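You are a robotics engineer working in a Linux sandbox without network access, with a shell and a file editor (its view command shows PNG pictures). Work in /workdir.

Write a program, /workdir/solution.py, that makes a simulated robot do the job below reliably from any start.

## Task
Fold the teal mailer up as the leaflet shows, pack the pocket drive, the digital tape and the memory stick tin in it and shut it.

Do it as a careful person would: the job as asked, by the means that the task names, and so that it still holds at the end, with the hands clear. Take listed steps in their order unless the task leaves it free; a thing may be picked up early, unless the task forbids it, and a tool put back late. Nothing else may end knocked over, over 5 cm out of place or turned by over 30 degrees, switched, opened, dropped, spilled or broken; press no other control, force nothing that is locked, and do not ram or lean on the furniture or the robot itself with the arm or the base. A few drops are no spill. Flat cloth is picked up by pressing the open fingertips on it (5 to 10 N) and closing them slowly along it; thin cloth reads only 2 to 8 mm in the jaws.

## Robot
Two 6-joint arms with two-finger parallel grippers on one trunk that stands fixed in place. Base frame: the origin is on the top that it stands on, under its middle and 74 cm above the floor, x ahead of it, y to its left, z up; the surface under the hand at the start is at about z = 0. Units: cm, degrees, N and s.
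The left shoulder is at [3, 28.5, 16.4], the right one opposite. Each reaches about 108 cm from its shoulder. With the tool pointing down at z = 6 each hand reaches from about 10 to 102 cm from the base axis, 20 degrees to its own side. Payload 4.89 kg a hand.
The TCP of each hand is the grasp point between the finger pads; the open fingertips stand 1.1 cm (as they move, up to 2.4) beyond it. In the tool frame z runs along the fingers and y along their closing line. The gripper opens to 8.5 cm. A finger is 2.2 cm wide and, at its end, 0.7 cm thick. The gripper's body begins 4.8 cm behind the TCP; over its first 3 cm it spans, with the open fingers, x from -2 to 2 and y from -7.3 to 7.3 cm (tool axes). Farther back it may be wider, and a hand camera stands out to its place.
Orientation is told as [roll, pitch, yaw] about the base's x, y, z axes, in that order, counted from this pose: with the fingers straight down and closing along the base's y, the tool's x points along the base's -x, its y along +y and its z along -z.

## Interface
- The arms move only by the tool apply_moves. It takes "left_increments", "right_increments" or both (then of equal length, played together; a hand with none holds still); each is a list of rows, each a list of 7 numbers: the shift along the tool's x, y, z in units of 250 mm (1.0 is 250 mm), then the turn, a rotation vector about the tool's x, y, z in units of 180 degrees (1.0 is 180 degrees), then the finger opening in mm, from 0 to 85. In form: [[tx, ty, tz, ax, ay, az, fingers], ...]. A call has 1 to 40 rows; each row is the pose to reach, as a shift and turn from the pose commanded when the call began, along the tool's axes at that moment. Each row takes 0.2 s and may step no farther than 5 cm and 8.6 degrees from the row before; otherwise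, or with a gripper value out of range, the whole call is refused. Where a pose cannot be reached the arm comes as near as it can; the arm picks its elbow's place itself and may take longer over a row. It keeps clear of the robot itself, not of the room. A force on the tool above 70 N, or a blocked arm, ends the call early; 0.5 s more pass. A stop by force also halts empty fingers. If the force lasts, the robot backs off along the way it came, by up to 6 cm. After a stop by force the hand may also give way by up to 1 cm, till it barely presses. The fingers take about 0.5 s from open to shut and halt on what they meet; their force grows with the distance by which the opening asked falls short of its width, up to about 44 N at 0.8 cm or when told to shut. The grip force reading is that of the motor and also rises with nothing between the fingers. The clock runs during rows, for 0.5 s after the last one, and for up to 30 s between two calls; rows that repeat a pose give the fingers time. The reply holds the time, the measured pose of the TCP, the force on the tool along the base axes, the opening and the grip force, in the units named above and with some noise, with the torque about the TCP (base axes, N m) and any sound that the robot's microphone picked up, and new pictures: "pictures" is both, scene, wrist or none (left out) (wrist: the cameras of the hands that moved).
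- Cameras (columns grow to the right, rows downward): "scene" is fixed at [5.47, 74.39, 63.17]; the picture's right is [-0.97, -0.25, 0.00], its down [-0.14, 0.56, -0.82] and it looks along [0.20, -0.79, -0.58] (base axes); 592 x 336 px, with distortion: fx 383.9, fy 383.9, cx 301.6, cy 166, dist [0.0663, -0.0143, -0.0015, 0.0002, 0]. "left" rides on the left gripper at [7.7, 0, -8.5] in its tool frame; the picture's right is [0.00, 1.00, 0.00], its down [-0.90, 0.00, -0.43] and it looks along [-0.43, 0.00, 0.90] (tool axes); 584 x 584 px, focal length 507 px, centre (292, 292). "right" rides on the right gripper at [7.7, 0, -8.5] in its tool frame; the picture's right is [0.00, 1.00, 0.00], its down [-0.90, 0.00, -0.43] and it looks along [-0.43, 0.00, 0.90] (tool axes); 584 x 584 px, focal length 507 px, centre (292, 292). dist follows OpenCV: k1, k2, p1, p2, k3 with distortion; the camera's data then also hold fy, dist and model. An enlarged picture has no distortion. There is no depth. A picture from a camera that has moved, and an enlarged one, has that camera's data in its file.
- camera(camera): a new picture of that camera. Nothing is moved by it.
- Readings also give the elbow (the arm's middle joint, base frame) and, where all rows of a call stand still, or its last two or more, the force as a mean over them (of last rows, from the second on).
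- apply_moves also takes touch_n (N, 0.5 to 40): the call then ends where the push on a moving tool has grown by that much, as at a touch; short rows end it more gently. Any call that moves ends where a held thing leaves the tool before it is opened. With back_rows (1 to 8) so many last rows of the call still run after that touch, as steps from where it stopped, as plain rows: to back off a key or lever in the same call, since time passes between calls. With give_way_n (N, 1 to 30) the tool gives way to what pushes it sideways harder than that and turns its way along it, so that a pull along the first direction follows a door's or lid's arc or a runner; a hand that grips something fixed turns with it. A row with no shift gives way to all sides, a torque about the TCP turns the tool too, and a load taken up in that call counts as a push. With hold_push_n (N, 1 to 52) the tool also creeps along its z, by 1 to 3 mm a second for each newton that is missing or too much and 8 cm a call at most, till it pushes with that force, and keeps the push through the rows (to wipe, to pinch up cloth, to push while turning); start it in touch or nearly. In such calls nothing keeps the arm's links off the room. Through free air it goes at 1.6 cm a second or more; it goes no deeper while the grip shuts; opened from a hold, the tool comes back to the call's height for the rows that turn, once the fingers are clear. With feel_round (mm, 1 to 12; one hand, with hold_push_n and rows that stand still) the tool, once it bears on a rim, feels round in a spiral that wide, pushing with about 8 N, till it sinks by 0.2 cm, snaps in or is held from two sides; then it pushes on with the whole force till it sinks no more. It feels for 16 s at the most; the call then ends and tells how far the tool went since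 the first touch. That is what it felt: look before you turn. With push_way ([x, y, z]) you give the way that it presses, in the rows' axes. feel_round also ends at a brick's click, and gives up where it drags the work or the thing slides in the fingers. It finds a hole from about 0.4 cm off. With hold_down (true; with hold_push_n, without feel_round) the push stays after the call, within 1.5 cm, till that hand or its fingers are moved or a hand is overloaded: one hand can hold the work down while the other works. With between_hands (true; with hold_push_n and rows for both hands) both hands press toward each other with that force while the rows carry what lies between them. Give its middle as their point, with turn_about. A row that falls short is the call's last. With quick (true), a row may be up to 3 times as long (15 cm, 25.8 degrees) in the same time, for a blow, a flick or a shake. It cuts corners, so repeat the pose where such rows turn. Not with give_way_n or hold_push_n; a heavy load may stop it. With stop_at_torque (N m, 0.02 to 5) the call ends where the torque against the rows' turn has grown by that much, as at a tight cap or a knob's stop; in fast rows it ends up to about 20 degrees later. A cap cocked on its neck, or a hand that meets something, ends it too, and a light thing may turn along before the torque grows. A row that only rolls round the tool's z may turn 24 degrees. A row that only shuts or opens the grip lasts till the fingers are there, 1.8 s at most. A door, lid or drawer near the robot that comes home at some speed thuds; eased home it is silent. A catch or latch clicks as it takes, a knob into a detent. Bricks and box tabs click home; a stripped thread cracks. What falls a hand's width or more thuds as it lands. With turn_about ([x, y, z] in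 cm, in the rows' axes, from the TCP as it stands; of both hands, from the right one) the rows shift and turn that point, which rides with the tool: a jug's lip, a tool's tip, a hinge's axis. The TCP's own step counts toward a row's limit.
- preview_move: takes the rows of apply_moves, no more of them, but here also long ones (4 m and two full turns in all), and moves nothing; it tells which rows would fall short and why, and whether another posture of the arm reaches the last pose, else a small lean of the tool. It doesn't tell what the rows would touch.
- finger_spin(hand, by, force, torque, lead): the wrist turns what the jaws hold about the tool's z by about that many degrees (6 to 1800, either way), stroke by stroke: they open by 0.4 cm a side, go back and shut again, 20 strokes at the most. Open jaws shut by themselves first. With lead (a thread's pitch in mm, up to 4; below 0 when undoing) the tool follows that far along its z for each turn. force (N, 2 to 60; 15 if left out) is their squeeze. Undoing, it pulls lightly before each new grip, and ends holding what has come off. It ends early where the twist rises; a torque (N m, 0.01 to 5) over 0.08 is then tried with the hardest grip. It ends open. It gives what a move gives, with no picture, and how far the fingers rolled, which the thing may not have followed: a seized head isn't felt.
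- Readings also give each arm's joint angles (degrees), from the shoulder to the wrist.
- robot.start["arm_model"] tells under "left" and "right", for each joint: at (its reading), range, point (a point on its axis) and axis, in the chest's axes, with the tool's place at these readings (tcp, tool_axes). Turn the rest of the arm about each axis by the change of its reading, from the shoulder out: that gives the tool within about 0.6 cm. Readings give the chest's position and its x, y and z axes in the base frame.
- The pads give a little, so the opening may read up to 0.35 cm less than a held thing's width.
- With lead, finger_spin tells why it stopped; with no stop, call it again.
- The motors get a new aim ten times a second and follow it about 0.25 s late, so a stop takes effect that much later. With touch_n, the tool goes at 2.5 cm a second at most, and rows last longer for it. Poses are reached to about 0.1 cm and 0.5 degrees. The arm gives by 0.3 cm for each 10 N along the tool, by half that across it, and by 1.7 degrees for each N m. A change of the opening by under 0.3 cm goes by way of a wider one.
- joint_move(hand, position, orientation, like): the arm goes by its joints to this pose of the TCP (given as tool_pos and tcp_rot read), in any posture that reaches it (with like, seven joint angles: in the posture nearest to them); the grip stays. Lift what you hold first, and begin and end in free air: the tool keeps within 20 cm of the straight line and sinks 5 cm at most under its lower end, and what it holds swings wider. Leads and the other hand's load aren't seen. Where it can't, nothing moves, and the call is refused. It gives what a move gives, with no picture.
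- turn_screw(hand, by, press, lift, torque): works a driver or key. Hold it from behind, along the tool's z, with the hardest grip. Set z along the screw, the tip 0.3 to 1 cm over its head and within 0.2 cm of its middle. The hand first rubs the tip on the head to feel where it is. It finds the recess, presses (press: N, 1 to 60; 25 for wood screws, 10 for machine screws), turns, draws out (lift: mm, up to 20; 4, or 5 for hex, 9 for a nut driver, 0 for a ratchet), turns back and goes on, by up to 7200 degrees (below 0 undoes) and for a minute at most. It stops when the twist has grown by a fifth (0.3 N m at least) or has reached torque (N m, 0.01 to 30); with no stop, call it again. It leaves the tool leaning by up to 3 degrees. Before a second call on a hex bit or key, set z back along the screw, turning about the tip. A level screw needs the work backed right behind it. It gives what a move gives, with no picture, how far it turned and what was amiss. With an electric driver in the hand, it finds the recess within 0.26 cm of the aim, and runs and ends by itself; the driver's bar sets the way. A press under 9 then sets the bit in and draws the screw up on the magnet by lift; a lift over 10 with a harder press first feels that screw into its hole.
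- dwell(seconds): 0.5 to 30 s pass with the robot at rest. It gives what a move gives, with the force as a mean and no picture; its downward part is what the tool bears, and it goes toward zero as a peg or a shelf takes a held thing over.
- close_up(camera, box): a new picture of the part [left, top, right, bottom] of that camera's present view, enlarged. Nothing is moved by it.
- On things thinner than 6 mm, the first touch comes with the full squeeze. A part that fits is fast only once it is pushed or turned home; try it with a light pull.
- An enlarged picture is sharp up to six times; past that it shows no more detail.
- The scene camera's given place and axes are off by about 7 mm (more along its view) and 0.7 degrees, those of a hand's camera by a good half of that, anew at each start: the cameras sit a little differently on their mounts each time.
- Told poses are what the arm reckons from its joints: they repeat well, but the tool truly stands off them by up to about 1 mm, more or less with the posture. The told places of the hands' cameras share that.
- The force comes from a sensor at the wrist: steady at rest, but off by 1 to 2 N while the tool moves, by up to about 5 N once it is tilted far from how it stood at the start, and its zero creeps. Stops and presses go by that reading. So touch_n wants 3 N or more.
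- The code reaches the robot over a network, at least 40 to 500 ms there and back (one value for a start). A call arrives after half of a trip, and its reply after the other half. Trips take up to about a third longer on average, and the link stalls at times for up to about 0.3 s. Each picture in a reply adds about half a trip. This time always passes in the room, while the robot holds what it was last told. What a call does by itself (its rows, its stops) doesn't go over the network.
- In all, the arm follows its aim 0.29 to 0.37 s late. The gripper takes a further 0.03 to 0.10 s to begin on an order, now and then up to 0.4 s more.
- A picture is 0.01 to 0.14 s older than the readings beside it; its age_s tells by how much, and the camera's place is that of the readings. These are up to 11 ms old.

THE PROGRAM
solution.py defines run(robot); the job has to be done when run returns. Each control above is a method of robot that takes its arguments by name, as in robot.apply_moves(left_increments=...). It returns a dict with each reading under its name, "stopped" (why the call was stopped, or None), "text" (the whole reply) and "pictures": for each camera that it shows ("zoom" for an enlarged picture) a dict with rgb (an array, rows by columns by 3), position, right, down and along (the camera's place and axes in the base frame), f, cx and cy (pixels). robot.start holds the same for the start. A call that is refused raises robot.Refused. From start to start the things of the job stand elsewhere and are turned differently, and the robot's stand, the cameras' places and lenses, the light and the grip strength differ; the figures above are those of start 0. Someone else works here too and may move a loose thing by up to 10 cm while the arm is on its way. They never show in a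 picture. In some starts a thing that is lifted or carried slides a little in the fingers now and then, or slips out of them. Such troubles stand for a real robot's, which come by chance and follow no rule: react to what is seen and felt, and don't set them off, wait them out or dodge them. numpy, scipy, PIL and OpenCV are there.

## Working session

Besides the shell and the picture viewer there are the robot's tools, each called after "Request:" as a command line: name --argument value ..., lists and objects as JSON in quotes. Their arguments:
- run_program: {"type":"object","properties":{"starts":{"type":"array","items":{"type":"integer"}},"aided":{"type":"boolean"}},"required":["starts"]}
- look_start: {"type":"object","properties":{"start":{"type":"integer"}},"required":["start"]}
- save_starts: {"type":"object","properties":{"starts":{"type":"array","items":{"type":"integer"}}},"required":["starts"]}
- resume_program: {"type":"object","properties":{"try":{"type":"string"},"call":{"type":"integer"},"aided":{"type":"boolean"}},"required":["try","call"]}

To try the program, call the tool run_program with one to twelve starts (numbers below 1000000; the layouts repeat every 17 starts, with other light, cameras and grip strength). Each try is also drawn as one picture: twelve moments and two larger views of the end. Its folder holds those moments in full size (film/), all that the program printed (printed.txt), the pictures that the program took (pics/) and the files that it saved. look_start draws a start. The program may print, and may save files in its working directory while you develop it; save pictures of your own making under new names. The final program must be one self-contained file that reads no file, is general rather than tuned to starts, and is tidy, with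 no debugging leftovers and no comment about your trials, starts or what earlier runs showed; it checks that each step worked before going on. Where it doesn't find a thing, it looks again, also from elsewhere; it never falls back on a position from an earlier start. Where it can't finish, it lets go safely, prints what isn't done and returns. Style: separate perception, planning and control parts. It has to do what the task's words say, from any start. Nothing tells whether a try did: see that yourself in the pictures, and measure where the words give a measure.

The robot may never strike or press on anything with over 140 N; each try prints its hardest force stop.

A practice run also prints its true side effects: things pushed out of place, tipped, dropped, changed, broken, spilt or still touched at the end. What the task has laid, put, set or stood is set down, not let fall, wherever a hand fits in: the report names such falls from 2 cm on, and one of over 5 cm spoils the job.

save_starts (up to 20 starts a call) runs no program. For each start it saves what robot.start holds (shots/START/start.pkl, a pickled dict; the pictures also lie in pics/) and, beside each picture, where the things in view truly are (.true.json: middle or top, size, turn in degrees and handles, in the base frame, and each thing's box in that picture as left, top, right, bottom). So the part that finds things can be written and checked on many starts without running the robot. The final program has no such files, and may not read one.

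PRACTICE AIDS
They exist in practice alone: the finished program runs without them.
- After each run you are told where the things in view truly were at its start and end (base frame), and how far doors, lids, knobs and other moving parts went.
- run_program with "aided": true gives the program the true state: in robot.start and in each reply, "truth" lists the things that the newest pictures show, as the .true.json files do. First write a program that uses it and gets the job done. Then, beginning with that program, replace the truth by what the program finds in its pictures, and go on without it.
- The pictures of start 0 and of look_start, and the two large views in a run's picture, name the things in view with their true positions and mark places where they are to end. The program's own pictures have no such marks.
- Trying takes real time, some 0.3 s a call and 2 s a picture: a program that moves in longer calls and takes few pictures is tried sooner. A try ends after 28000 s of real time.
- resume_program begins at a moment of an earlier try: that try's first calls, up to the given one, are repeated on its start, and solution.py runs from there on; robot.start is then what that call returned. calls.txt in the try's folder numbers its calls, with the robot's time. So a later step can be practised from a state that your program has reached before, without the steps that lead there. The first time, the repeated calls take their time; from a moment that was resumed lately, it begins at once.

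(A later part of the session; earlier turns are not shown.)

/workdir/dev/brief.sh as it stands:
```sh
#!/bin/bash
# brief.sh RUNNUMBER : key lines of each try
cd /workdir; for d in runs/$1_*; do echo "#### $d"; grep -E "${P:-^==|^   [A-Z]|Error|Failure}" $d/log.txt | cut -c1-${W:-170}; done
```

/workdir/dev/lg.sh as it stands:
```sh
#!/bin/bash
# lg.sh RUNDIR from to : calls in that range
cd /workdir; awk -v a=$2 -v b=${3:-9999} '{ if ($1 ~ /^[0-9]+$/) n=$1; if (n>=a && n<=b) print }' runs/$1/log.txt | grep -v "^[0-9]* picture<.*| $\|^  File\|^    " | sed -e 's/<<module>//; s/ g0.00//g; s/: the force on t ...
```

Request:
run_program --starts '[21,22,23,25,26,115]' --aided true

```text
start 21: the program ran to its end; ended at 851 s after 327 calls; force stops 0; side effects: none; picture: runs/038_start21/film.png
truly, at the start (base frame, cm): teal mailer middle [18.9, -13.9, 0.2], turned -73.0 degrees; pocket drive middle [9.5, 24.1, 1.3], turned -83.0 degrees; teal mailer inside top [19.3, -13.8, 0.3], turned -73.0 degrees; digital tape middle [18.0, 25.1, 1.3], turned -83.0 degrees; memory stick tin middle [26.4, 26.1, 1.4], turned -83.0 degrees; leaflet middle [61.8, -11.2, 13.3], turned -91.0 degrees; orange t-shirt middle [48.0, 38.9, 4.0], its own corners (two of the hem, then the upper outer ends) [[47.6, 30.8, 0.7], [45.7, 38.4, 0.6], [57.8, 40.5, 0.6], [40.7, 32.8, 0.8]], the middle of its top edge [53.3, 48.1, 0.7], 17% lying open; teal mailer tuck flap middle [46.1, -5.7, 0.2], turned to -0.0 degrees (shut 90.0, open 0.0); shirt basket middle [49.0, 38.0, 3.0], turned -90.0 degrees; teal mailer lid middle [37.3, -8.3, 0.2], turned to -0.0 degrees (shut 90.0, open 0.0); teal mailer right lid wing middle [40.7, -19.2, 0.2], turned to 0.0 degrees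 (shut 90.0, open 0.0); teal mailer left lid wing middle [34.1, 2.6, 0.2], turned to 0.0 degrees (shut 90.0, open 0.0); teal mailer back wall middle [28.2, -11.1, 0.2], turned to -0.0 degrees (shut 90.0, open 0.0); teal mailer right back ear middle [31.6, -22.9, 0.2], turned to 0.0 degrees (shut 90.0, open 0.0)
truly, at the end (base frame, cm): teal mailer middle [35.7, -10.6, 0.2], turned -96.0 degrees; pocket drive middle [36.4, -10.6, 1.1], turned 175.0 degrees; teal mailer inside top [36.1, -10.6, 0.3], turned -96.0 degrees; digital tape middle [36.7, -10.6, 2.7], turned 175.0 degrees; memory stick tin middle [25.9, 26.0, 1.4], turned -83.0 degrees; teal mailer tuck flap middle [42.2, -11.2, 22.0], turned to 32.3 degrees (shut 90.0, open 0.0); outgoing tray middle [18.0, 25.1, 0.5], turned -83.0 degrees; teal mailer lid middle [43.0, -11.3, 13.2], turned to -0.4 degrees (shut 90.0, open 0.0); teal mailer right lid wing middle [41.9, -22.6, 13.2], turned to 0.2 degrees (shut 90.0, open 0.0); teal mailer left lid wing middle [44.1, 0.0, 13.2], turned to 0.2 degrees (shut 90.0, open 0.0); teal mailer right wall top middle [34.7, -20.1, 7.3], turned to 86.6 degrees (shut 90.0, open 0.0); teal mailer left wall top middle [36.6, -1.1, 7.3], turned to 90.9 degrees (shut 90.0, open 0.0); orange t-shirt middle [48.0, 38.9, 4.0], its own corners (two of the hem, then the upper outer ends) [[47.6, 30.8, 0.7], [45.7, 38.4, 0.6], [57.8, 40.5, 0.6], [40.7, 32.8, 0.8]], the middle of its top edge [53.3, 48.1, 0.7], 17% lying open; teal mailer front wall middle [29.5, -10.0, 3.7], turned to 89.5 degrees (shut 90.0, open 0.0); teal mailer right inner wall middle [34.8, -19.7, 3.8], turned to 92.8 degrees (shut 90.0, open 0.0); teal mailer right outer wall middle [34.7, -20.4, 3.7],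 turned to 89.6 degrees (shut 90.0, open 0.0)
truly, parts that move: teal mailer tuck flap turns from 90 (shut) to 0 (open) degrees: -0 at the start, -0 to 70.8 on the way, 32.3 at the end; teal mailer lid turns from 90 (shut) to 0 (open) degrees: -0 at the start, -2.3 to 7.7 on the way, -0.4 at the end; teal mailer right lid wing turns from 90 (shut) to 0 (open) degrees: 0 at the start, 0 to 0.3 on the way, 0.2 at the end; teal mailer left lid wing turns from 90 (shut) to 0 (open) degrees: 0 at the start, 0 to 0.3 on the way, 0.2 at the end; teal mailer back wall turns from 90 (shut) to 0 (open) degrees: -0 at the start, -0 to 152.4 on the way, 84.8 at the end; teal mailer right back ear turns from 90 (shut) to 0 (open) degrees: 0 at the start, -43.9 to 144.4 on the way, 89.5 at the end; teal mailer right outer wall turns from 90 (shut) to 0 (open) degrees: 0 at the start, -0.1 to 90.5 on the way, 89.6 at the end; teal mailer left inner wall turns from 90 (shut) to 0 (open) degrees: 0 at the start, 0 to 134.3 on the way, 88.6 at the end
Trying to pack the memory stick tin: it is not where it was expected.
Trying to pack the memory stick tin: it is not where it was expected.
Trying to pack the memory stick tin: it is not where it was expected.
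Not done: pack the memory stick tin, fold the left wing, fold the right wing, fold the tuck flap, fold the lid.

start 22: the program ran to its end; ended at 562 s after 242 calls; force stops 1, the hardest at 70 N; side effects: none; picture: runs/038_start22/film.png
truly, at the start (base frame, cm): teal mailer middle [17.7, -5.6, 0.2], turned -60.0 degrees; pocket drive middle [8.1, 27.9, 1.3], turned -88.0 degrees; digital tape middle [16.7, 28.2, 1.3], turned -88.0 degrees; memory stick tin middle [25.1, 28.5, 1.4], turned -88.0 degrees; teal mailer tuck flap middle [42.2, 8.7, 0.2], turned to -0.0 degrees (shut 90.0, open 0.0); teal mailer lid middle [34.3, 4.1, 0.2], turned to -0.0 degrees (shut 90.0, open 0.0); teal mailer left lid wing middle [28.6, 13.9, 0.2], turned to 0.0 degrees (shut 90.0, open 0.0); teal mailer right lid wing middle [40.1, -5.7, 0.2], turned to 0.0 degrees (shut 90.0, open 0.0); teal mailer back wall middle [26.1, -0.7, 0.2], turned to -0.0 degrees (shut 90.0, open 0.0); teal mailer left back ear middle [19.8, 9.8, 0.2], turned to 0.0 degrees (shut 90.0, open 0.0); teal mailer right back ear middle [32.2, -11.4, 0.2], turned to 0.0 degrees (shut 90.0, open 0.0); leaflet middle [62.5, -10.9, 13.3], turned -91.0 degrees; teal mailer left outer wall middle [10.9, 5.9, 0.2], turned to 0.0 degrees (shut 90.0, open 0.0); teal mailer right outer wall middle [24.5, -17.2, 0.2], turned to 0.0 degrees (shut 90.0, open 0.0); teal mailer right wall top middle [26.5, -20.6, 0.2], turned to 0.0 degrees (shut 90.0, open 0.0); outgoing tray middle [16.7, 28.2, 0.5], turned -88.0 degrees
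truly, at the end (base frame, cm): teal mailer middle [27.3, -19.5, 6.2], turned -39.0 degrees; pocket drive middle [8.1, 27.9, 1.3], turned -88.0 degrees; teal mailer inside top [27.4, -19.3, 5.8], turned -39.0 degrees; digital tape middle [16.7, 28.2, 1.3], turned -88.0 degrees; memory stick tin middle [25.1, 28.5, 1.4], turned -88.0 degrees; teal mailer front wall middle [28.5, -18.0, 13.3], turned to 83.5 degrees (shut 90.0, open 0.0); teal mailer right front ear middle [36.5, -23.4, 10.7], turned to 85.8 degrees (shut 90.0, open 0.0); teal mailer left front ear middle [21.4, -11.3, 10.7], turned to 86.6 degrees (shut 90.0, open 0.0); teal mailer right inner wall middle [40.5, -20.9, 7.8], turned to 72.5 degrees (shut 90.0, open 0.0); teal mailer right outer wall middle [38.4, -25.0, 6.8], turned to 49.5 degrees (shut 90.0, open 0.0); teal mailer right back ear middle [38.0, -21.9, 2.9], turned to 81.9 degrees (shut 90.0, open 0.0); teal mailer left outer wall middle [16.8, -11.1, 6.2], turned to 0.8 degrees (shut 90.0, open 0.0); teal mailer left back ear middle [22.6, -9.5, 2.9], turned to 82.4 degrees (shut 90.0, open 0.0); teal mailer back wall middle [30.4, -15.6, 0.2], turned to 76.4 degrees (shut 90.0, open 0.0); teal mailer lid middle [36.3, -8.1, 0.2], turned to 0.2 degrees (shut 90.0, open 0.0); teal mailer left wall top middle [13.8, -8.6, 6.2], turned to 0.8 degrees (shut 90.0, open 0.0)
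truly, parts that move: teal mailer tuck flap turns from 90 (shut) to 0 (open) degrees: -0 at the start, -0 to 69.2 on the way, 31.2 at the end; teal mailer lid turns from 90 (shut) to 0 (open) degrees: -0 at the start, -2 to 6.9 on the way, 0.2 at the end; teal mailer left lid wing turns from 90 (shut) to 0 (open) degrees: 0 at the start, 0 to 1 on the way, 0.3 at the end; teal mailer right lid wing turns from 90 (shut) to 0 (open) degrees: 0 at the start, 0 to 0.5 on the way, 0.4 at the end; teal mailer back wall turns from 90 (shut) to 0 (open) degrees: -0 at the start, -0.2 to 152.2 on the way, 76.4 at the end; teal mailer left back ear turns from 90 (shut) to 0 (open) degrees: 0 at the start, -42.9 to 145.5 on the way, 82.4 at the end; teal mailer right back ear turns from 90 (shut) to 0 (open) degrees: 0 at the start, -42.9 to 142.9 on the way, 81.9 at the end; teal mailer left outer wall turns from 90 (shut) to 0 (open) degrees: 0 at the start, 0 to 4 on the way, 0.8 at the end
Trying to fold the right side wall: a hand met something hard.
Trying to fold the right side wall: the mailer was lost from sight.
Trying to fold the right side wall: the mailer was lost from sight.
Not done: fold the right side wall, fold the left side wall, pack the pocket drive, pack the digital tape, pack the memory stick tin, fold the left wing, fold the right wing, fold the tuck flap, fold the lid.

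start 23: the program ran to its end; ended at 1074 s after 391 calls; force stops 0; side effects: none; picture: runs/038_start23/film.png
truly, at the start (base frame, cm): teal mailer middle [23.3, 9.5, 0.2], turned 139.0 degrees; pocket drive middle [57.3, -11.9, 1.3], turned 128.0 degrees; teal mailer inside top [23.1, 9.2, 0.3], turned 139.0 degrees; digital tape middle [50.5, -17.2, 1.3], turned 128.0 degrees; memory stick tin middle [44.0, -22.5, 1.4], turned 128.0 degrees; teal mailer left front ear middle [38.9, 8.8, 0.2], turned to -0.0 degrees (shut 90.0, open 0.0); teal mailer left inner wall middle [39.4, -4.2, 0.2], turned to 0.0 degrees (shut 90.0, open 0.0); teal mailer left wall top middle [36.5, -1.8, 0.2], turned to 0.0 degrees (shut 90.0, open 0.0); outgoing tray middle [50.5, -17.2, 0.5], turned 128.0 degrees; teal mailer front wall middle [29.6, 16.8, 0.2], turned to 0.0 degrees (shut 90.0, open 0.0); teal mailer left outer wall middle [33.5, 0.8, 0.2], turned to 0.0 degrees (shut 90.0, open 0.0); orange t-shirt middle [36.0, -47.3, 4.0], its own corners (two of the hem, then the upper outer ends) [[30.6, -41.3, 0.7], [37.2, -45.4, 0.6], [30.2, -55.4, 0.6], [36.9, -37.8, 0.8]], the middle of its top edge [38.7, -57.5, 0.7], 17% lying open; shirt basket middle [34.6, -47.4, 3.0], turned 135.0 degrees; teal mailer left back ear middle [26.4, -5.8, 0.2], turned to 0.0 degrees (shut 90.0, open 0.0); teal mailer right front ear middle [20.2, 24.7, 0.2], turned to -0.0 degrees (shut 90.0, open 0.0)
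truly, at the end (base frame, cm): teal mailer right wall top middle [37.4, 2.7, 7.3], turned to 80.5 degrees (shut 90.0, open 0.0); teal mailer right outer wall middle [37.5, 2.4, 3.7], turned to 89.7 degrees (shut 90.0, open 0.0); teal mailer right inner wall middle [37.4, 3.1, 3.9], turned to 98.8 degrees (shut 90.0, open 0.0); teal mailer lid middle [35.9, 12.1, 7.0], turned to 91.1 degrees (shut 90.0, open 0.0); outgoing tray middle [50.5, -17.2, 0.5], turned 128.0 degrees; teal mailer tuck flap middle [30.1, 11.1, 3.6], turned to 88.5 degrees (shut 90.0, open 0.0); teal mailer front wall middle [29.8, 11.1, 3.7], turned to 89.2 degrees (shut 90.0, open 0.0); teal mailer back wall middle [41.9, 13.1, 3.7], turned to 91.1 degrees (shut 90.0, open 0.0); teal mailer left lid wing middle [34.6, 20.3, 4.4], turned to 99.4 degrees (shut 90.0, open 0.0); teal mailer left wall top middle [34.3, 21.5, 7.3], turned to 88.0 degrees (shut 90.0, open 0.0); teal mailer left inner wall middle [34.4, 21.1, 3.8], turned to 91.4 degrees (shut 90.0, open 0.0); teal mailer left outer wall middle [34.3, 21.8, 3.7], turned to 89.6 degrees (shut 90.0, open 0.0); orange t-shirt middle [36.0, -47.3, 4.0], its own corners (two of the hem, then the upper outer ends) [[30.6, -41.3, 0.7], [37.2, -45.4, 0.6], [30.2, -55.4, 0.6], [36.9, -37.8, 0.8]], the middle of its top edge [38.7, -57.5, 0.7], 17% lying open; shirt basket middle [34.6, -47.4, 3.0], turned 135.0 degrees
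truly, parts that move: teal mailer left front ear turns from 90 (shut) to 0 (open) degrees: -0 at the start, -57.4 to 150.8 on the way, 89.5 at the end; teal mailer left inner wall turns from 90 (shut) to 0 (open) degrees: 0 at the start, 0 to 134.5 on the way, 91.4 at the end; teal mailer left wall top turns from 90 (shut) to 0 (open) degrees: 0 at the start, -0.9 to 91.7 on the way, 88 at the end; teal mailer front wall turns from 90 (shut) to 0 (open) degrees: 0 at the start, 0 to 156.4 on the way, 89.2 at the end; teal mailer left outer wall turns from 90 (shut) to 0 (open) degrees: 0 at the start, -0.1 to 90.4 on the way, 89.6 at the end; teal mailer left back ear turns from 90 (shut) to 0 (open) degrees: 0 at the start, -42.1 to 144 on the way, 89.6 at the end; teal mailer right front ear turns from 90 (shut) to 0 (open) degrees: -0 at the start, -57.4 to 152.4 on the way, 89.6 at the end; teal mailer left lid wing turns from 90 (shut) to 0 (open) degrees: 0 at the start, 0 to 171.6 on the way, 99.4 at the end
Trying to pack the pocket drive: it slipped out of the fingers.
Trying to pack the pocket drive: it slipped out of the fingers.
Trying to fold the tuck flap: the crease "tuck" stands at 38 degrees, not 54.
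The mailer is packed and shut.

start 25: the program ran to its end; ended at 656 s after 275 calls; force stops 1, the hardest at 70 N; side effects: none; picture: runs/038_start25/film.png
truly, at the start (base frame, cm): teal mailer middle [15.8, -12.8, 0.2], turned -79.0 degrees; pocket drive middle [8.3, 27.4, 1.3], turned -101.0 degrees; teal mailer inside top [16.2, -12.7, 0.3], turned -79.0 degrees; digital tape middle [16.8, 25.8, 1.3], turned -101.0 degrees; memory stick tin middle [25.0, 24.2, 1.4], turned -101.0 degrees; leaflet middle [62.0, -6.1, 13.3], turned -89.0 degrees; teal mailer tuck flap middle [43.7, -7.5, 0.2], turned to -0.0 degrees (shut 90.0, open 0.0); teal mailer lid middle [34.7, -9.2, 0.2], turned to -0.0 degrees (shut 90.0, open 0.0); teal mailer right lid wing middle [36.9, -20.4, 0.2], turned to 0.0 degrees (shut 90.0, open 0.0); teal mailer left lid wing middle [32.7, 1.9, 0.2], turned to 0.0 degrees (shut 90.0, open 0.0); teal mailer back wall middle [25.4, -11.0, 0.2], turned to -0.0 degrees (shut 90.0, open 0.0); teal mailer right back ear middle [27.5, -23.1, 0.2], turned to 0.0 degrees (shut 90.0, open 0.0); teal mailer left back ear middle [23.0, 1.0, 0.2], turned to 0.0 degrees (shut 90.0, open 0.0); orange t-shirt middle [48.0, 38.9, 4.0], its own corners (two of the hem, then the upper outer ends) [[47.6, 30.8, 0.7], [45.7, 38.4, 0.6], [57.8, 40.5, 0.6], [40.7, 32.8, 0.8]], the middle of its top edge [53.3, 48.1, 0.7], 17% lying open
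truly, at the end (base frame, cm): teal mailer middle [39.7, -3.6, 0.2], turned -91.0 degrees; pocket drive middle [8.3, 27.4, 1.3], turned -101.0 degrees; teal mailer inside top [40.1, -3.6, 0.3], turned -91.0 degrees; digital tape middle [16.8, 25.8, 1.3], turned -101.0 degrees; memory stick tin middle [25.0, 24.2, 1.4], turned -101.0 degrees; teal mailer left front ear middle [36.0, 6.1, 3.9], turned to 87.3 degrees (shut 90.0, open 0.0); teal mailer right inner wall middle [39.5, -19.6, 5.6], turned to 76.6 degrees (shut 90.0, open 0.0); teal mailer left lid wing middle [46.3, 7.7, 13.3], turned to 0.2 degrees (shut 90.0, open 0.0); teal mailer right front ear middle [35.8, -13.2, 3.9], turned to 86.9 degrees (shut 90.0, open 0.0); teal mailer right lid wing middle [46.1, -15.0, 13.3], turned to 0.3 degrees (shut 90.0, open 0.0); teal mailer left back ear middle [43.3, 6.3, 3.6], turned to 82.0 degrees (shut 90.0, open 0.0); teal mailer right back ear middle [43.1, -13.5, 3.6], turned to 81.9 degrees (shut 90.0, open 0.0); teal mailer right wall top middle [39.5, -20.5, 2.2], turned to 18.9 degrees (shut 90.0, open 0.0); teal mailer right outer wall middle [39.6, -16.8, 1.1], turned to 14.9 degrees (shut 90.0, open 0.0); teal mailer front wall middle [33.1, -3.5, 3.7], turned to 83.0 degrees (shut 90.0, open 0.0); teal mailer left outer wall middle [39.8, 9.8, 0.2], turned to 0.0 degrees (shut 90.0, open 0.0)
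truly, parts that move: teal mailer tuck flap turns from 90 (shut) to 0 (open) degrees: -0 at the start, -0 to 68.6 on the way, 30.9 at the end; teal mailer lid turns from 90 (shut) to 0 (open) degrees: -0 at the start, -1.3 to 7.3 on the way, -0.2 at the end; teal mailer right lid wing turns from 90 (shut) to 0 (open) degrees: 0 at the start, 0 to 0.4 on the way, 0.3 at the end; teal mailer left lid wing turns from 90 (shut) to 0 (open) degrees: 0 at the start, 0 to 0.3 on the way, 0.2 at the end; teal mailer back wall turns from 90 (shut) to 0 (open) degrees: -0 at the start, -0.1 to 152.6 on the way, 89 at the end; teal mailer right back ear turns from 90 (shut) to 0 (open) degrees: 0 at the start, -44.4 to 142.9 on the way, 81.9 at the end; teal mailer left back ear turns from 90 (shut) to 0 (open) degrees: 0 at the start, -44.4 to 144.1 on the way, 82 at the end; teal mailer right outer wall turns from 90 (shut) to 0 (open) degrees: 0 at the start, -0.1 to 90.3 on the way, 14.9 at the end
Trying to fold the front wall: the crease "front" stands at 31 degrees, not 87.
Trying to fold the right side wall: a hand met something hard.
Trying to fold the right side wall: the tabs did not click home.
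Trying to fold the right side wall: the side wall is not between the fingers.
Not done: fold the right side wall, fold the left side wall, pack the pocket drive, pack the digital tape, pack the memory stick tin, fold the left wing, fold the right wing, fold the tuck flap, fold the lid.

start 26: the program ran to its end; ended at 604 s after 244 calls; force stops 0; side effects: none; picture: runs/038_start26/film.png
truly, at the start (base frame, cm): teal mailer middle [20.0, -6.7, 0.2], turned -96.0 degrees; teal mailer inside top [20.4, -6.7, 0.3], turned -96.0 degrees; digital tape middle [16.5, 28.4, 1.3], turned -89.0 degrees; memory stick tin middle [24.9, 28.6, 1.4], turned -89.0 degrees; leaflet middle [62.5, -9.0, 13.3], turned -90.0 degrees; teal mailer left lid wing middle [40.4, 2.5, 0.2], turned to 0.0 degrees (shut 90.0, open 0.0); teal mailer tuck flap middle [48.3, -9.8, 0.2], turned to -0.0 degrees (shut 90.0, open 0.0); teal mailer lid middle [39.2, -8.8, 0.2], turned to -0.0 degrees (shut 90.0, open 0.0); teal mailer left back ear middle [30.9, 4.5, 0.2], turned to 0.0 degrees (shut 90.0, open 0.0); teal mailer back wall middle [29.7, -7.7, 0.2], turned to -0.0 degrees (shut 90.0, open 0.0); orange t-shirt middle [48.0, 38.9, 4.0], its own corners (two of the hem, then the upper outer ends) [[47.6, 30.8, 0.7], [45.7, 38.4, 0.6], [57.8, 40.5, 0.6], [40.7, 32.8, 0.8]], the middle of its top edge [53.3, 48.1, 0.7], 17% lying open; teal mailer right lid wing middle [37.9, -20.1, 0.2], turned to 0.0 degrees (shut 90.0, open 0.0); shirt basket middle [49.0, 38.0, 3.0], turned -90.0 degrees; teal mailer left outer wall middle [21.5, 6.7, 0.2], turned to 0.0 degrees (shut 90.0, open 0.0); teal mailer left wall top middle [21.9, 10.5, 0.2], turned to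 0.0 degrees (shut 90.0, open 0.0); teal mailer left inner wall middle [22.4, 14.3, 0.2], turned to 0.0 degrees (shut 90.0, open 0.0)
truly, at the end (base frame, cm): teal mailer middle [39.8, -3.0, 0.2], turned -96.0 degrees; pocket drive middle [7.9, 28.3, 1.3], turned -89.0 degrees; teal mailer inside top [40.2, -3.0, 0.3], turned -96.0 degrees; digital tape middle [16.5, 28.4, 1.3], turned -89.0 degrees; memory stick tin middle [24.9, 28.6, 1.4], turned -89.0 degrees; teal mailer tuck flap middle [46.1, -3.6, 22.0], turned to 30.1 degrees (shut 90.0, open 0.0); teal mailer left lid wing middle [48.2, 7.6, 13.2], turned to 0.2 degrees (shut 90.0, open 0.0); teal mailer left wall top middle [40.8, 6.5, 7.3], turned to 90.3 degrees (shut 90.0, open 0.0); teal mailer lid middle [47.0, -3.7, 13.2], turned to 0.5 degrees (shut 90.0, open 0.0); outgoing tray middle [16.5, 28.4, 0.5], turned -89.0 degrees; teal mailer left outer wall middle [40.8, 6.8, 3.7], turned to 89.6 degrees (shut 90.0, open 0.0); teal mailer left inner wall middle [40.7, 6.1, 3.8], turned to 89.2 degrees (shut 90.0, open 0.0); teal mailer left back ear middle [44.5, 6.1, 3.8], turned to 89.5 degrees (shut 90.0, open 0.0); teal mailer front wall middle [33.6, -2.3, 3.7], turned to 90.0 degrees (shut 90.0, open 0.0); teal mailer back wall middle [46.2, -3.7, 3.7], turned to 84.7 degrees (shut 90.0, open 0.0); teal mailer right lid wing middle [45.8, -15.0, 13.2], turned to 0.2 degrees (shut 90.0, open 0.0)
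truly, parts that move: teal mailer left lid wing turns from 90 (shut) to 0 (open) degrees: 0 at the start, 0 to 0.3 on the way, 0.2 at the end; teal mailer tuck flap turns from 90 (shut) to 0 (open) degrees: -0 at the start, -0 to 67.4 on the way, 30.1 at the end; teal mailer lid turns from 90 (shut) to 0 (open) degrees: -0 at the start, -1.3 to 7.8 on the way, 0.5 at the end; teal mailer left back ear turns from 90 (shut) to 0 (open) degrees: 0 at the start, -41.4 to 144 on the way, 89.5 at the end; teal mailer back wall turns from 90 (shut) to 0 (open) degrees: -0 at the start, -0.1 to 151.8 on the way, 84.7 at the end; teal mailer right lid wing turns from 90 (shut) to 0 (open) degrees: 0 at the start, 0 to 0.3 on the way, 0.2 at the end; teal mailer left outer wall turns from 90 (shut) to 0 (open) degrees: 0 at the start, 0 to 90.4 on the way, 89.6 at the end; teal mailer left wall top turns from 90 (shut) to 0 (open) degrees: 0 at the start, -0.8 to 91.7 on the way, 90.3 at the end
Trying to pack the pocket drive: a hand could not get where it had to go.
Trying to pack the pocket drive: a hand could not get where it had to go.
Trying to pack the pocket drive: a hand could not get where it had to go.
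Not done: pack the pocket drive, pack the digital tape, pack the memory stick tin, fold the left wing, fold the right wing, fold the tuck flap, fold the lid.

start 115: the program ran to its end; ended at 727 s after 284 calls; force stops 0; side effects: none; picture: runs/038_start115/film.png
truly, at the start (base frame, cm): teal mailer middle [17.7, 6.3, 0.2], turned 133.0 degrees; pocket drive middle [53.4, -15.2, 1.3], turned 125.0 degrees; teal mailer inside top [17.4, 6.0, 0.3], turned 133.0 degrees; digital tape middle [46.3, -20.1, 1.3], turned 125.0 degrees; memory stick tin middle [39.5, -25.0, 1.4], turned 125.0 degrees; teal mailer left front ear middle [33.0, 3.8, 0.2], turned to -0.0 degrees (shut 90.0, open 0.0); teal mailer front wall middle [24.8, 12.9, 0.2], turned to 0.0 degrees (shut 90.0, open 0.0); teal mailer left wall top middle [29.4, -6.4, 0.2], turned to 0.0 degrees (shut 90.0, open 0.0); teal mailer left inner wall middle [32.0, -9.2, 0.2], turned to 0.0 degrees (shut 90.0, open 0.0); teal mailer left outer wall middle [26.8, -3.5, 0.2], turned to 0.0 degrees (shut 90.0, open 0.0); orange t-shirt middle [30.7, -48.3, 3.9], its own corners (two of the hem, then the upper outer ends) [[24.8, -42.5, 0.7], [31.8, -46.2, 0.6], [25.5, -56.7, 0.6], [30.8, -38.7, 0.8]], the middle of its top edge [34.4, -58.2, 0.7], 17% lying open; outgoing tray middle [46.3, -20.1, 0.5], turned 125.0 degrees; shirt basket middle [29.4, -48.4, 3.0], turned 140.0 degrees
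truly, at the end (base frame, cm): teal mailer middle [32.6, 7.7, 0.2], turned -84.0 degrees; pocket drive middle [33.3, 7.7, 1.1], turned 6.0 degrees; digital tape middle [33.4, 7.7, 2.7], turned 6.0 degrees; memory stick tin middle [33.6, -13.0, 0.9], turned -127.0 degrees; teal mailer tuck flap middle [39.1, 8.4, 22.0], turned to 30.4 degrees (shut 90.0, open 0.0); teal mailer right lid wing middle [41.1, -2.9, 13.2], turned to 0.1 degrees (shut 90.0, open 0.0); teal mailer right wall top middle [33.6, -1.8, 7.3], turned to 84.9 degrees (shut 90.0, open 0.0); teal mailer lid middle [39.9, 8.4, 13.2], turned to -0.2 degrees (shut 90.0, open 0.0); teal mailer left lid wing middle [38.7, 19.7, 13.2], turned to 0.2 degrees (shut 90.0, open 0.0); teal mailer right outer wall middle [33.6, -2.1, 3.7], turned to 89.6 degrees (shut 90.0, open 0.0); teal mailer right inner wall middle [33.5, -1.4, 3.8], turned to 94.5 degrees (shut 90.0, open 0.0); teal mailer right back ear middle [37.3, -1.4, 3.8], turned to 89.5 degrees (shut 90.0, open 0.0); outgoing tray middle [46.3, -20.1, 0.5], turned 125.0 degrees; teal mailer left wall top middle [31.6, 17.1, 7.3], turned to 89.2 degrees (shut 90.0, open 0.0); teal mailer front wall middle [26.4, 7.0, 3.7], turned to 89.8 degrees (shut 90.0, open 0.0); teal mailer left back ear middle [35.3, 17.5, 3.8], turned to 89.5 degrees (shut 90.0, open 0.0)
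truly, parts that move: teal mailer left front ear turns from 90 (shut) to 0 (open) degrees: -0 at the start, -52.8 to 148.6 on the way, 89.5 at the end; teal mailer front wall turns from 90 (shut) to 0 (open) degrees: 0 at the start, 0 to 155.1 on the way, 89.8 at the end; teal mailer left wall top turns from 90 (shut) to 0 (open) degrees: 0 at the start, -0.6 to 91.6 on the way, 89.2 at the end; teal mailer left inner wall turns from 90 (shut) to 0 (open) degrees: 0 at the start, -0.1 to 134 on the way, 90.2 at the end; teal mailer left outer wall turns from 90 (shut) to 0 (open) degrees: 0 at the start, -0.1 to 90.4 on the way, 89.6 at the end; teal mailer left back ear turns from 90 (shut) to 0 (open) degrees: 0 at the start, -44.3 to 142.9 on the way, 89.5 at the end; teal mailer right front ear turns from 90 (shut) to 0 (open) degrees: -0 at the start, -52.8 to 150.3 on the way, 89.5 at the end; teal mailer left lid wing turns from 90 (shut) to 0 (open) degrees: 0 at the start, 0 to 0.2 on the way, 0.2 at the end
Trying to pack the memory stick tin: it slipped out of the fingers.
Trying to pack the memory stick tin: it is not where it was expected.
Trying to pack the memory stick tin: it is not where it was expected.
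Not done: pack the memory stick tin, fold the left wing, fold the right wing, fold the tuck flap, fold the lid.
```

```bash
cd /workdir; W=150 dev/brief.sh 038 | awk '/start22/,/start23/' | tail -22; echo; W=150 dev/brief.sh 038 | awk '/start25/,/start26/'
```

```text
   ROOM ['left'] 0.6
   LOOK (22.1 -12.2 -54) err (0.17 -0.05) -0.2 ag 0.93 F=89 lfe=-20 rfe=-20 B=47 L=-1 T=33 0.5s
== 3 fold the back wall call 79 t 215.4
   PLAN back wall left (25.0 -7.5 -102) 4.5s
   LOOK (25.0 -7.4 -102) err (0.11 0.07) 0.4 ag 0.95 F=89 lfe=-20 rfe=-20 B=48 L=-1 T=33 0.5s
   ROOM ['right'] 1.8
   LOOK (25.0 -7.4 -102) err (0.18 0.11) -0.0 ag 0.91 F=82 lfe=-21 rfe=-23 B=88 L=1 T=30 lbe=-17 rbe=-18 0.5s
== 4 fold the left ears call 101 t 270.9
   ROOM ['left'] 2.0
   LOOK (25.9 -7.7 -108) err (0.16 0.07) -0.2 ag 0.95 F=79 lfe=86 rfe=-22 B=82 L=-1 T=31 lbe=82 rbe=-19 1.4s
== 5 fold the right ears call 116 t 312.5
   PLAN right ears left (28.0 -6.0 -66) 4.3s
   LOOK (28.1 -6.0 -66) err (0.13 -0.06) -0.0 ag 0.93 F=90 lfe=83 rfe=-19 B=81 L=-1 T=31 lbe=84 rbe=-20 0.5s
   ROOM ['right'] 1.4
   LOOK (28.4 -6.0 -65) err (0.17 0.00) -0.5 ag 0.96 F=83 lfe=81 rfe=83 B=84 L=-3 T=32 lbe=84 rbe=83 0.4s
== 6 fold the right side wall call 139 t 374.9
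   ROOM ['right'] 2.0
   PRINT Trying to fold the right side wall: a hand met something hard.
   PRINT Trying to fold the right side wall: the mailer was lost from sight.
   PRINT Trying to fold the right side wall: the mailer was lost from sight.
   PRINT Not done: fold the right side wall, fold the left side wall, pack the pocket drive, pack the digital tape, pack the memory stick tin, fold th
#### runs/038_start23

#### runs/038_start25
== 0 find the mailer call 0 t 0.0
   ITEM pocket drive (8.3 27.5 169) err (0.05 -0.07) 3.2s
   ITEM digital tape (16.8 25.9 169) err (0.06 -0.07) 2.8s
   ITEM memory stick tin (25.1 24.3 169) err (-0.06 -0.09) 2.7s
   LOOK (15.7 -12.8 -79) err (-0.01 -0.09) -0.3 ag 1.00  0.3s
== 1 fold the front wall call 12 t 26.2
   PLAN front wall None (17.5 -16.5 -78) 13.7s
   LOOK (19.2 -19.1 -78) err (-0.03 -0.10) -0.2 ag 1.00  1.1s
   LOOK (16.7 -15.3 -77) err (0.10 -0.07) 0.5 ag 0.99  0.3s
   LOOK (18.3 -17.8 -78) err (-0.06 -0.07) -0.0 ag 1.00  0.3s
   ROOM ['right', -6, -1] 0.7
   LOOK (18.6 -17.9 -78) err (-0.04 -0.08) 0.1 ag 1.00 F=31 lfe=-13 rfe=-7 0.3s
   PRINT Trying to fold the front wall: the crease "front" stands at 31 degrees, not 87.
   LOOK (18.6 -17.9 -78) err (-0.05 -0.06) 0.1 ag 1.00 F=30 lfe=-12 rfe=-6 0.3s
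== 1 fold the front wall call 51 t 135.8
   ROOM ['right', -6, -1] 0.4
   LOOK (20.0 -17.7 -78) err (-0.04 -0.11) 0.1 ag 0.99 F=86 lfe=-10 rfe=-13 0.4s
== 2 fold the lid up call 68 t 178.9
   PLAN lid up left (20.5 -12.0 -60) 2.2s
   LOOK (20.5 -12.0 -60) err (-0.02 -0.07) -0.2 ag 0.97 F=86 lfe=-12 rfe=-14 0.3s
   ROOM ['left'] 0.4
   LOOK (20.6 -12.0 -60) err (-0.12 -0.09) -0.3 ag 0.96 F=86 lfe=-11 rfe=-14 B=50 L=-1 T=33 0.5s
== 3 fold the back wall call 99 t 255.3
   PLAN back wall left (28.0 -10.5 -108) 3.5s
   LOOK (27.7 -10.6 -108) err (0.02 -0.06) -0.1 ag 0.94 F=86 lfe=-10 rfe=-13 B=49 L=-1 T=32 0.5s
   ROOM ['right'] 1.6
   LOOK (27.5 -10.5 -109) err (0.04 -0.04) 0.3 ag 0.91 F=80 lfe=-10 rfe=-15 B=88 L=1 T=31 lbe=-18 rbe=-19 0.5s
== 4 fold the left ears call 121 t 309.7
   ROOM ['left'] 1.9
   LOOK (28.0 -10.8 -112) err (0.08 -0.05) -0.0 ag 0.95 F=79 lfe=86 rfe=-15 B=82 L=-0 T=30 lbe=82 rbe=-20 0.5s
== 5 fold the right ears call 136 t 351.0
   PLAN right ears left (38.5 -1.5 -96) 4.3s
   LOOK (38.4 -1.5 -96) err (0.11 -0.08) -0.1 ag 0.77 F=86 lfe=84 rfe=-15 B=78 L=8 T=23 lbe=84 rbe=-19 0.5s
   ROOM ['right'] 1.2
   LOOK (38.8 -1.5 -94) err (0.06 -0.09) 0.1 ag 0.95 F=80 lfe=87 rfe=85 B=81 L=4 T=23 lbe=84 rbe=86 0.5s
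== 6 fold the right side wall call 159 t 413.6
   ROOM ['right'] 2.5
   PRINT Trying to fold the right side wall: a hand met something hard.
   LOOK (39.1 -2.2 -92) err (-0.03 -0.02) -0.2 ag 0.84 F=82 lfe=86 rfe=82 B=80 L=7 T=25 lbe=86 rbe=83 ro=50 rt=42 ri=47 0.8s
== 6 fold the right side wall call 183 t 463.2
   ROOM ['right'] 3.4
   PRINT Trying to fold the right side wall: the tabs did not click home.
   LOOK (39.3 -3.4 -92) err (-0.09 -0.12) 0.4 ag 0.93 F=84 lfe=86 rfe=83 B=84 L=1 T=30 lbe=83 rbe=82 ro=67 rt=58 ri=57 0.5s
== 6 fold the right side wall call 252 t 606.5
   ROOM ['right'] 3.4
   PRINT Trying to fold the right side wall: the side wall is not between the fingers.
   PRINT Not done: fold the right side wall, fold the left side wall, pack the pocket drive, pack the digital tape, pack the memory stick tin, fold th
#### runs/038_start26
```

```bash
cd /workdir && W=220 dev/lg.sh 038_start22 140 166; echo; W=220 dev/lg.sh 038_start25 160 182
```

```text
140 travel<press_on 379.3 L(-6.2 -0.6 8.99) f(-1 0 0) | 
142 press_on<press_on_floor 381.2 L(-6.2 -0.5 0.68) | 
143 press_down<press_on 383.2 L(-6.2 -0.5 0.23) f(-9 -2 31) | 
145 travel<roll_side 386.5 lf(-8 -2 31) R(26.5 -0.9 6.12) | M[28.3, -5.9, 0.2] y-64 t0
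146 lift_edge<roll_side 387.9 lf(-8 -2 31) R(26.5 -0.9 0.33) | 
147 feel<lift_edge 390.3 lf(-7 -2 31) R(26.6 -0.9 -0.01) f(0 0 1) stopped in row 9 | 
148 feel<lift_edge 393.9 lf(-7 -2 31) R(25.6 -1.0 0.01) f(2 0 0) stopped in row 14 | M[28.4, -5.9, 0.2] y-64 t0
149 lift_edge<roll_side 396.9 lf(-7 -2 31) R(20.4 -0.9 6.83) f(4 1 10) | M[28.3, -5.9, 0.2] y-64 t0 rt=4 ri=73
150 roll_side<fold 405.1 lf(-7 -2 31) R(8.5 -1.0 9.41) g5.56 f(1 -1 2) | M[28.4, -5.9, 0.2] y-64 t0 B=82 rfe=88 rbe=88 ro=84 rt=10 ri=67
151 knead<roll_side 406.7 lf(-6 -2 31) R(8.3 -1.0 7.53) g5.88 f(0 0 2) | rt=11 ri=84
152 knead<roll_side 408.0 lf(-6 -2 30) R(8.2 -1.1 6.20) g5.08 f(0 1 2) | ri=102
153 knead<roll_side 409.2 lf(-6 -2 30) R(8.1 -1.0 5.40) g4.00 f(0 0 2) | ro=90 ri=114
154 knead<roll_side 410.9 lf(-6 -2 31) R(8.4 -1.0 4.31) g3.00 f(-1 0 2) stopped in row 3: the held thing left the tool; the commanded pose is now the measured one | ri=133
155 knead<roll_side 411.9 lf(-6 -2 30) R(8.5 -1.0 4.26) g3.04 f(-2 -2 2) | rfe=90
156 knead<roll_side 413.5 lf(-6 -2 30) R(8.9 -0.8 3.56) g2.40 f(-2 0 0) stopped in row 2: the held thing left the tool; the commanded pose is now the measured one | rt=34 ri=125
157 knead<roll_side 414.4 lf(-5 -1 31) R(8.9 -0.8 3.53) g2.04 f(-2 1 4) | rbe=90 rt=36
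158 knead<roll_side 416.4 lf(-6 -2 30) R(9.3 -1.0 2.85) g1.20 f(-2 0 0) stopped in row 2: the held thing left the tool; the commanded pose is now the measured one | rt=54 ri=121
159 knead<roll_side 417.4 lf(-6 -2 30) R(9.4 -1.0 2.84) g1.15 f(-2 -1 0) | 
160 knead<roll_side 419.3 lf(-6 -2 30) R(9.5 -0.1 2.47) g1.44 f(-2 0 2) | 
161 knead<roll_side 420.5 lf(-5 -2 30) R(9.5 -0.1 1.38) g1.44 f(-3 1 2) | rt=56
162 grip<roll_side 421.7 lf(-5 -2 30) R(9.5 -0.1 1.32) g0.92 f(-1 0 0) | rt=59
163 knead<roll_side 423.6 lf(-5 -2 30) R(9.5 -0.1 1.24) g0.92 f(1 -7 32) | rt=60 ri=119
164 press_down<roll_side 427.2 lf(-5 -2 30) R(9.5 -0.1 0.77) g0.92 f(-1 -6 42) | rt=72 ri=108
165 knead<roll_side 428.7 lf(-3 -2 30) R(9.5 -0.1 0.81) g0.92 f(1 5 1) | M[28.4, -6.0, 0.2] y-65 t0 B=83
166 grip<roll_side 430.7 lf(-3 -2 30) R(9.5 -0.1 0.91) g1.36 f(0 1 2) | rt=67 ri=111

160 travel<press_on 417.9 L(-6.5 -0.8 8.91) f(0 1 0) | 
162 press_on<press_on_floor 419.8 L(-6.5 -0.8 0.57) f(1 1 0) | 
163 press_down<press_on 421.8 L(-6.5 -0.8 0.25) f(-4 -6 29) | 
165 travel<roll_side 425.1 lf(-3 -7 29) R(26.4 -1.0 6.05) | 
166 lift_edge<roll_side 426.4 lf(-3 -6 29) R(26.4 -0.9 0.33) | 
167 feel<lift_edge 428.8 lf(-3 -6 29) R(26.2 -0.9 0.00) f(0 0 1) stopped in row 8 | M[38.9, -1.6, 0.2] y-94 t0
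168 feel<lift_edge 431.7 lf(-3 -6 28) R(25.5 -1.0 0.01) f(1 0 -1) stopped in row 11 | 
169 lift_edge<roll_side 434.7 lf(-5 -5 28) R(20.4 -0.9 6.80) f(4 -3 11) | M[39.0, -1.5, 0.2] y-94 t0 rt=4 ri=73
170 roll_side<fold 442.9 lf(-5 -4 28) R(8.6 -0.9 9.48) g5.57 f(0 1 0) | B=81 rbe=88 ro=84 rt=10 ri=67
171 knead<roll_side 444.4 lf(-5 -4 29) R(8.5 -0.9 7.55) g5.95 f(0 0 2) | rt=11 ri=85
172 knead<roll_side 445.8 lf(-5 -4 28) R(8.2 -0.9 6.24) g5.09 f(0 -1 1) | ri=101
173 knead<roll_side 447.0 lf(-5 -4 29) R(8.2 -0.9 5.46) g3.71 f(0 0 1) | rfe=89 ro=89 ri=115
174 knead<roll_side 448.4 lf(-5 -3 29) R(8.4 -0.9 4.76) g3.12 f(0 0 -1) stopped in row 3: the held thing left the tool; the commanded pose is now the measured one | rbe=90 rt=10 ri=128
175 knead<roll_side 449.3 lf(-5 -3 28) R(8.5 -0.9 4.44) g3.07 f(-2 0 4) | rt=14
176 knead<roll_side 450.5 lf(-4 -4 28) R(8.8 -0.9 4.09) g2.32 f(-4 -2 18) | rt=28 ri=126
177 knead<roll_side 452.2 lf(-4 -3 29) R(9.2 -0.9 3.60) g1.57 f(-6 -2 17) | rt=46 ri=123
178 knead<roll_side 453.5 R(9.1 -0.7 2.76) g1.76 f(0 0 -1) stops so far: 1, the hardest at 70 N stopped in row 2: the force on the tool passed its limit at 70 N (the readings are from after the | M[39.1, -1.7, 0.2] y-93 
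 PRINT Trying to fold the right side wall: a hand met something hard.
179 withdraw<succeeds 455.9 R(11.4 -4.0 11.72) g2.85 f(0 -1 -1) stops so far: 1, the hardest at 70 N | M[39.1, -2.2, 0.2] y-92 t0 rfe=87 ro=50 rt=21 ri=72
180 withdraw<succeeds 458.5 L(-10.4 -3.5 11.67) f(1 1 1) stops so far: 1, the hardest at 70 N | rbe=82
181 travel<views_from 463.2 L(-20.6 -1.1 41.94) g8.51 f(1 1 0) R(19.4 0.3 41.97) g8.51 stops so far: 1, the hardest at 70 N | 
```

```bash
cd /workdir && grep -n "^== 6\|^== 7" runs/038_start21/log.txt runs/038_start26/log.txt; a=$(grep "^== 6" runs/038_start26/log.txt | sed 's/.*call \([0-9]*\).*/\1/'); W=220 dev/lg.sh 038_start26 $((a+1)) $((a+32))
```

```text
runs/038_start21/log.txt:163:== 6 fold the right side wall call 132 t 375.4
runs/038_start21/log.txt:206:== 7 fold the left side wall call 172 t 466.8
runs/038_start26/log.txt:163:== 6 fold the right side wall call 132 t 349.4
runs/038_start26/log.txt:206:== 7 fold the left side wall call 172 t 431.4
133 travel<press_on 353.8 L(-6.3 -0.5 9.05) f(-1 0 0) | 
135 press_on<press_on_floor 355.6 L(-6.3 -0.5 0.70) | 
136 press_down<press_on 357.6 L(-6.3 -0.5 0.23) f(-8 -1 28) | 
138 travel<roll_side 360.8 lf(-8 -2 28) R(26.6 -0.9 6.09) f(-1 -1 1) | 
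139 lift_edge<roll_side 362.2 lf(-8 -2 28) R(26.6 -0.9 0.28) f(0 -1 1) | 
140 feel<lift_edge 364.6 lf(-7 -2 28) R(26.6 -0.9 -0.01) f(0 -1 1) stopped in row 9 | 
141 feel<lift_edge 368.1 lf(-7 -2 28) R(25.6 -1.0 0.02) f(1 -1 0) stopped in row 14 | M[28.4, -6.0, 0.2] y-64 t0
142 lift_edge<roll_side 371.1 lf(-9 -2 30) R(20.3 -0.9 6.79) f(4 -4 12) | rt=3 ri=74
143 roll_side<fold 379.2 lf(-7 -2 31) R(8.5 -0.9 9.40) g5.47 f(0 -1 1) | B=81 rfe=89 rbe=89 ro=85 rt=9 ri=66
144 knead<roll_side 380.8 lf(-7 -2 30) R(8.3 -0.9 7.50) g5.89 f(-1 -1 2) | rt=12 ri=84
145 knead<roll_side 382.2 lf(-7 -2 30) R(8.1 -0.9 6.17) g5.08 f(-1 0 2) | ri=100
146 knead<roll_side 383.4 lf(-7 -2 30) R(8.1 -1.0 5.43) g3.89 f(0 -1 2) | ro=90 ri=114
147 knead<roll_side 384.7 lf(-7 -1 31) R(8.4 -0.9 4.84) g3.04 f(1 -1 -2) stopped in row 3: the held thing left the tool; the commanded pose is now the measured one | rt=8 ri=130
148 knead<roll_side 385.8 lf(-7 -1 30) R(8.4 -0.8 4.49) g3.04 f(1 -1 4) | ri=133
149 knead<roll_side 387.0 lf(-7 -1 30) R(8.9 -0.8 3.94) g2.03 f(1 -3 11) | rt=33 ri=127
150 knead<roll_side 388.5 lf(-7 -1 30) R(9.4 -0.7 3.38) g1.21 f(-3 1 5) | rt=53 ri=121
151 knead<roll_side 390.3 lf(-7 -1 30) R(9.3 -0.0 2.60) g1.44 f(-3 -3 1) | 
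152 knead<roll_side 391.6 lf(-7 -2 31) R(9.4 -0.0 1.48) g1.44 f(-3 0 2) | 
153 grip<roll_side 392.8 lf(-6 -1 30) R(9.5 -0.1 1.42) g0.95 f(2 -1 0) | rt=58
154 knead<roll_side 394.8 lf(-6 -1 30) R(9.5 0.0 0.99) g0.95 f(3 -4 21) | rt=60 ri=119
155 press_down<roll_side 398.3 lf(-7 -1 30) R(9.5 0.0 0.79) g0.95 f(1 -7 44) | B=83 rt=73 ri=107
156 knead<roll_side 399.7 lf(-5 -2 30) R(9.5 -0.0 0.85) g0.92 f(5 4 0) | M[28.3, -6.1, 0.2] y-65 t0
157 grip<roll_side 401.3 lf(-5 -3 30) R(9.5 -0.1 0.92) g1.40 f(0 -1 2) | rt=68 ri=109
158 knead<roll_side 403.1 lf(-5 -3 30) R(9.3 0.0 0.85) g1.40 f(7 -9 18) | rfe=91 rbe=91
159 press_down<roll_side 406.7 lf(-5 -2 30) R(9.3 0.0 0.80) g1.40 f(6 -11 45) | ri=108
160 knead<roll_side 408.1 lf(-5 -2 30) R(9.4 -0.1 1.08) g1.40 f(-1 -1 -1) | rfe=90 rbe=90 rt=66 ri=110
161 grip<roll_side 409.2 lf(-5 -2 30) R(9.5 -0.1 1.06) g0.92 f(4 -2 -1) | ri=114
162 knead<roll_side 411.2 lf(-5 -2 30) R(9.5 0.0 0.86) g0.95 f(2 -13 23) | rt=72 ri=108
163 press_down<roll_side 414.8 lf(-5 -1 30) R(9.5 0.1 0.68) g0.92 f(5 -15 46) heard: click, click | rt=86 ri=94
164 knead<roll_side 416.2 lf(-5 -2 31) R(9.5 -0.0 0.84) g0.95 f(4 4 -1) | M[28.3, -6.2, 0.2] y-65 t0
```

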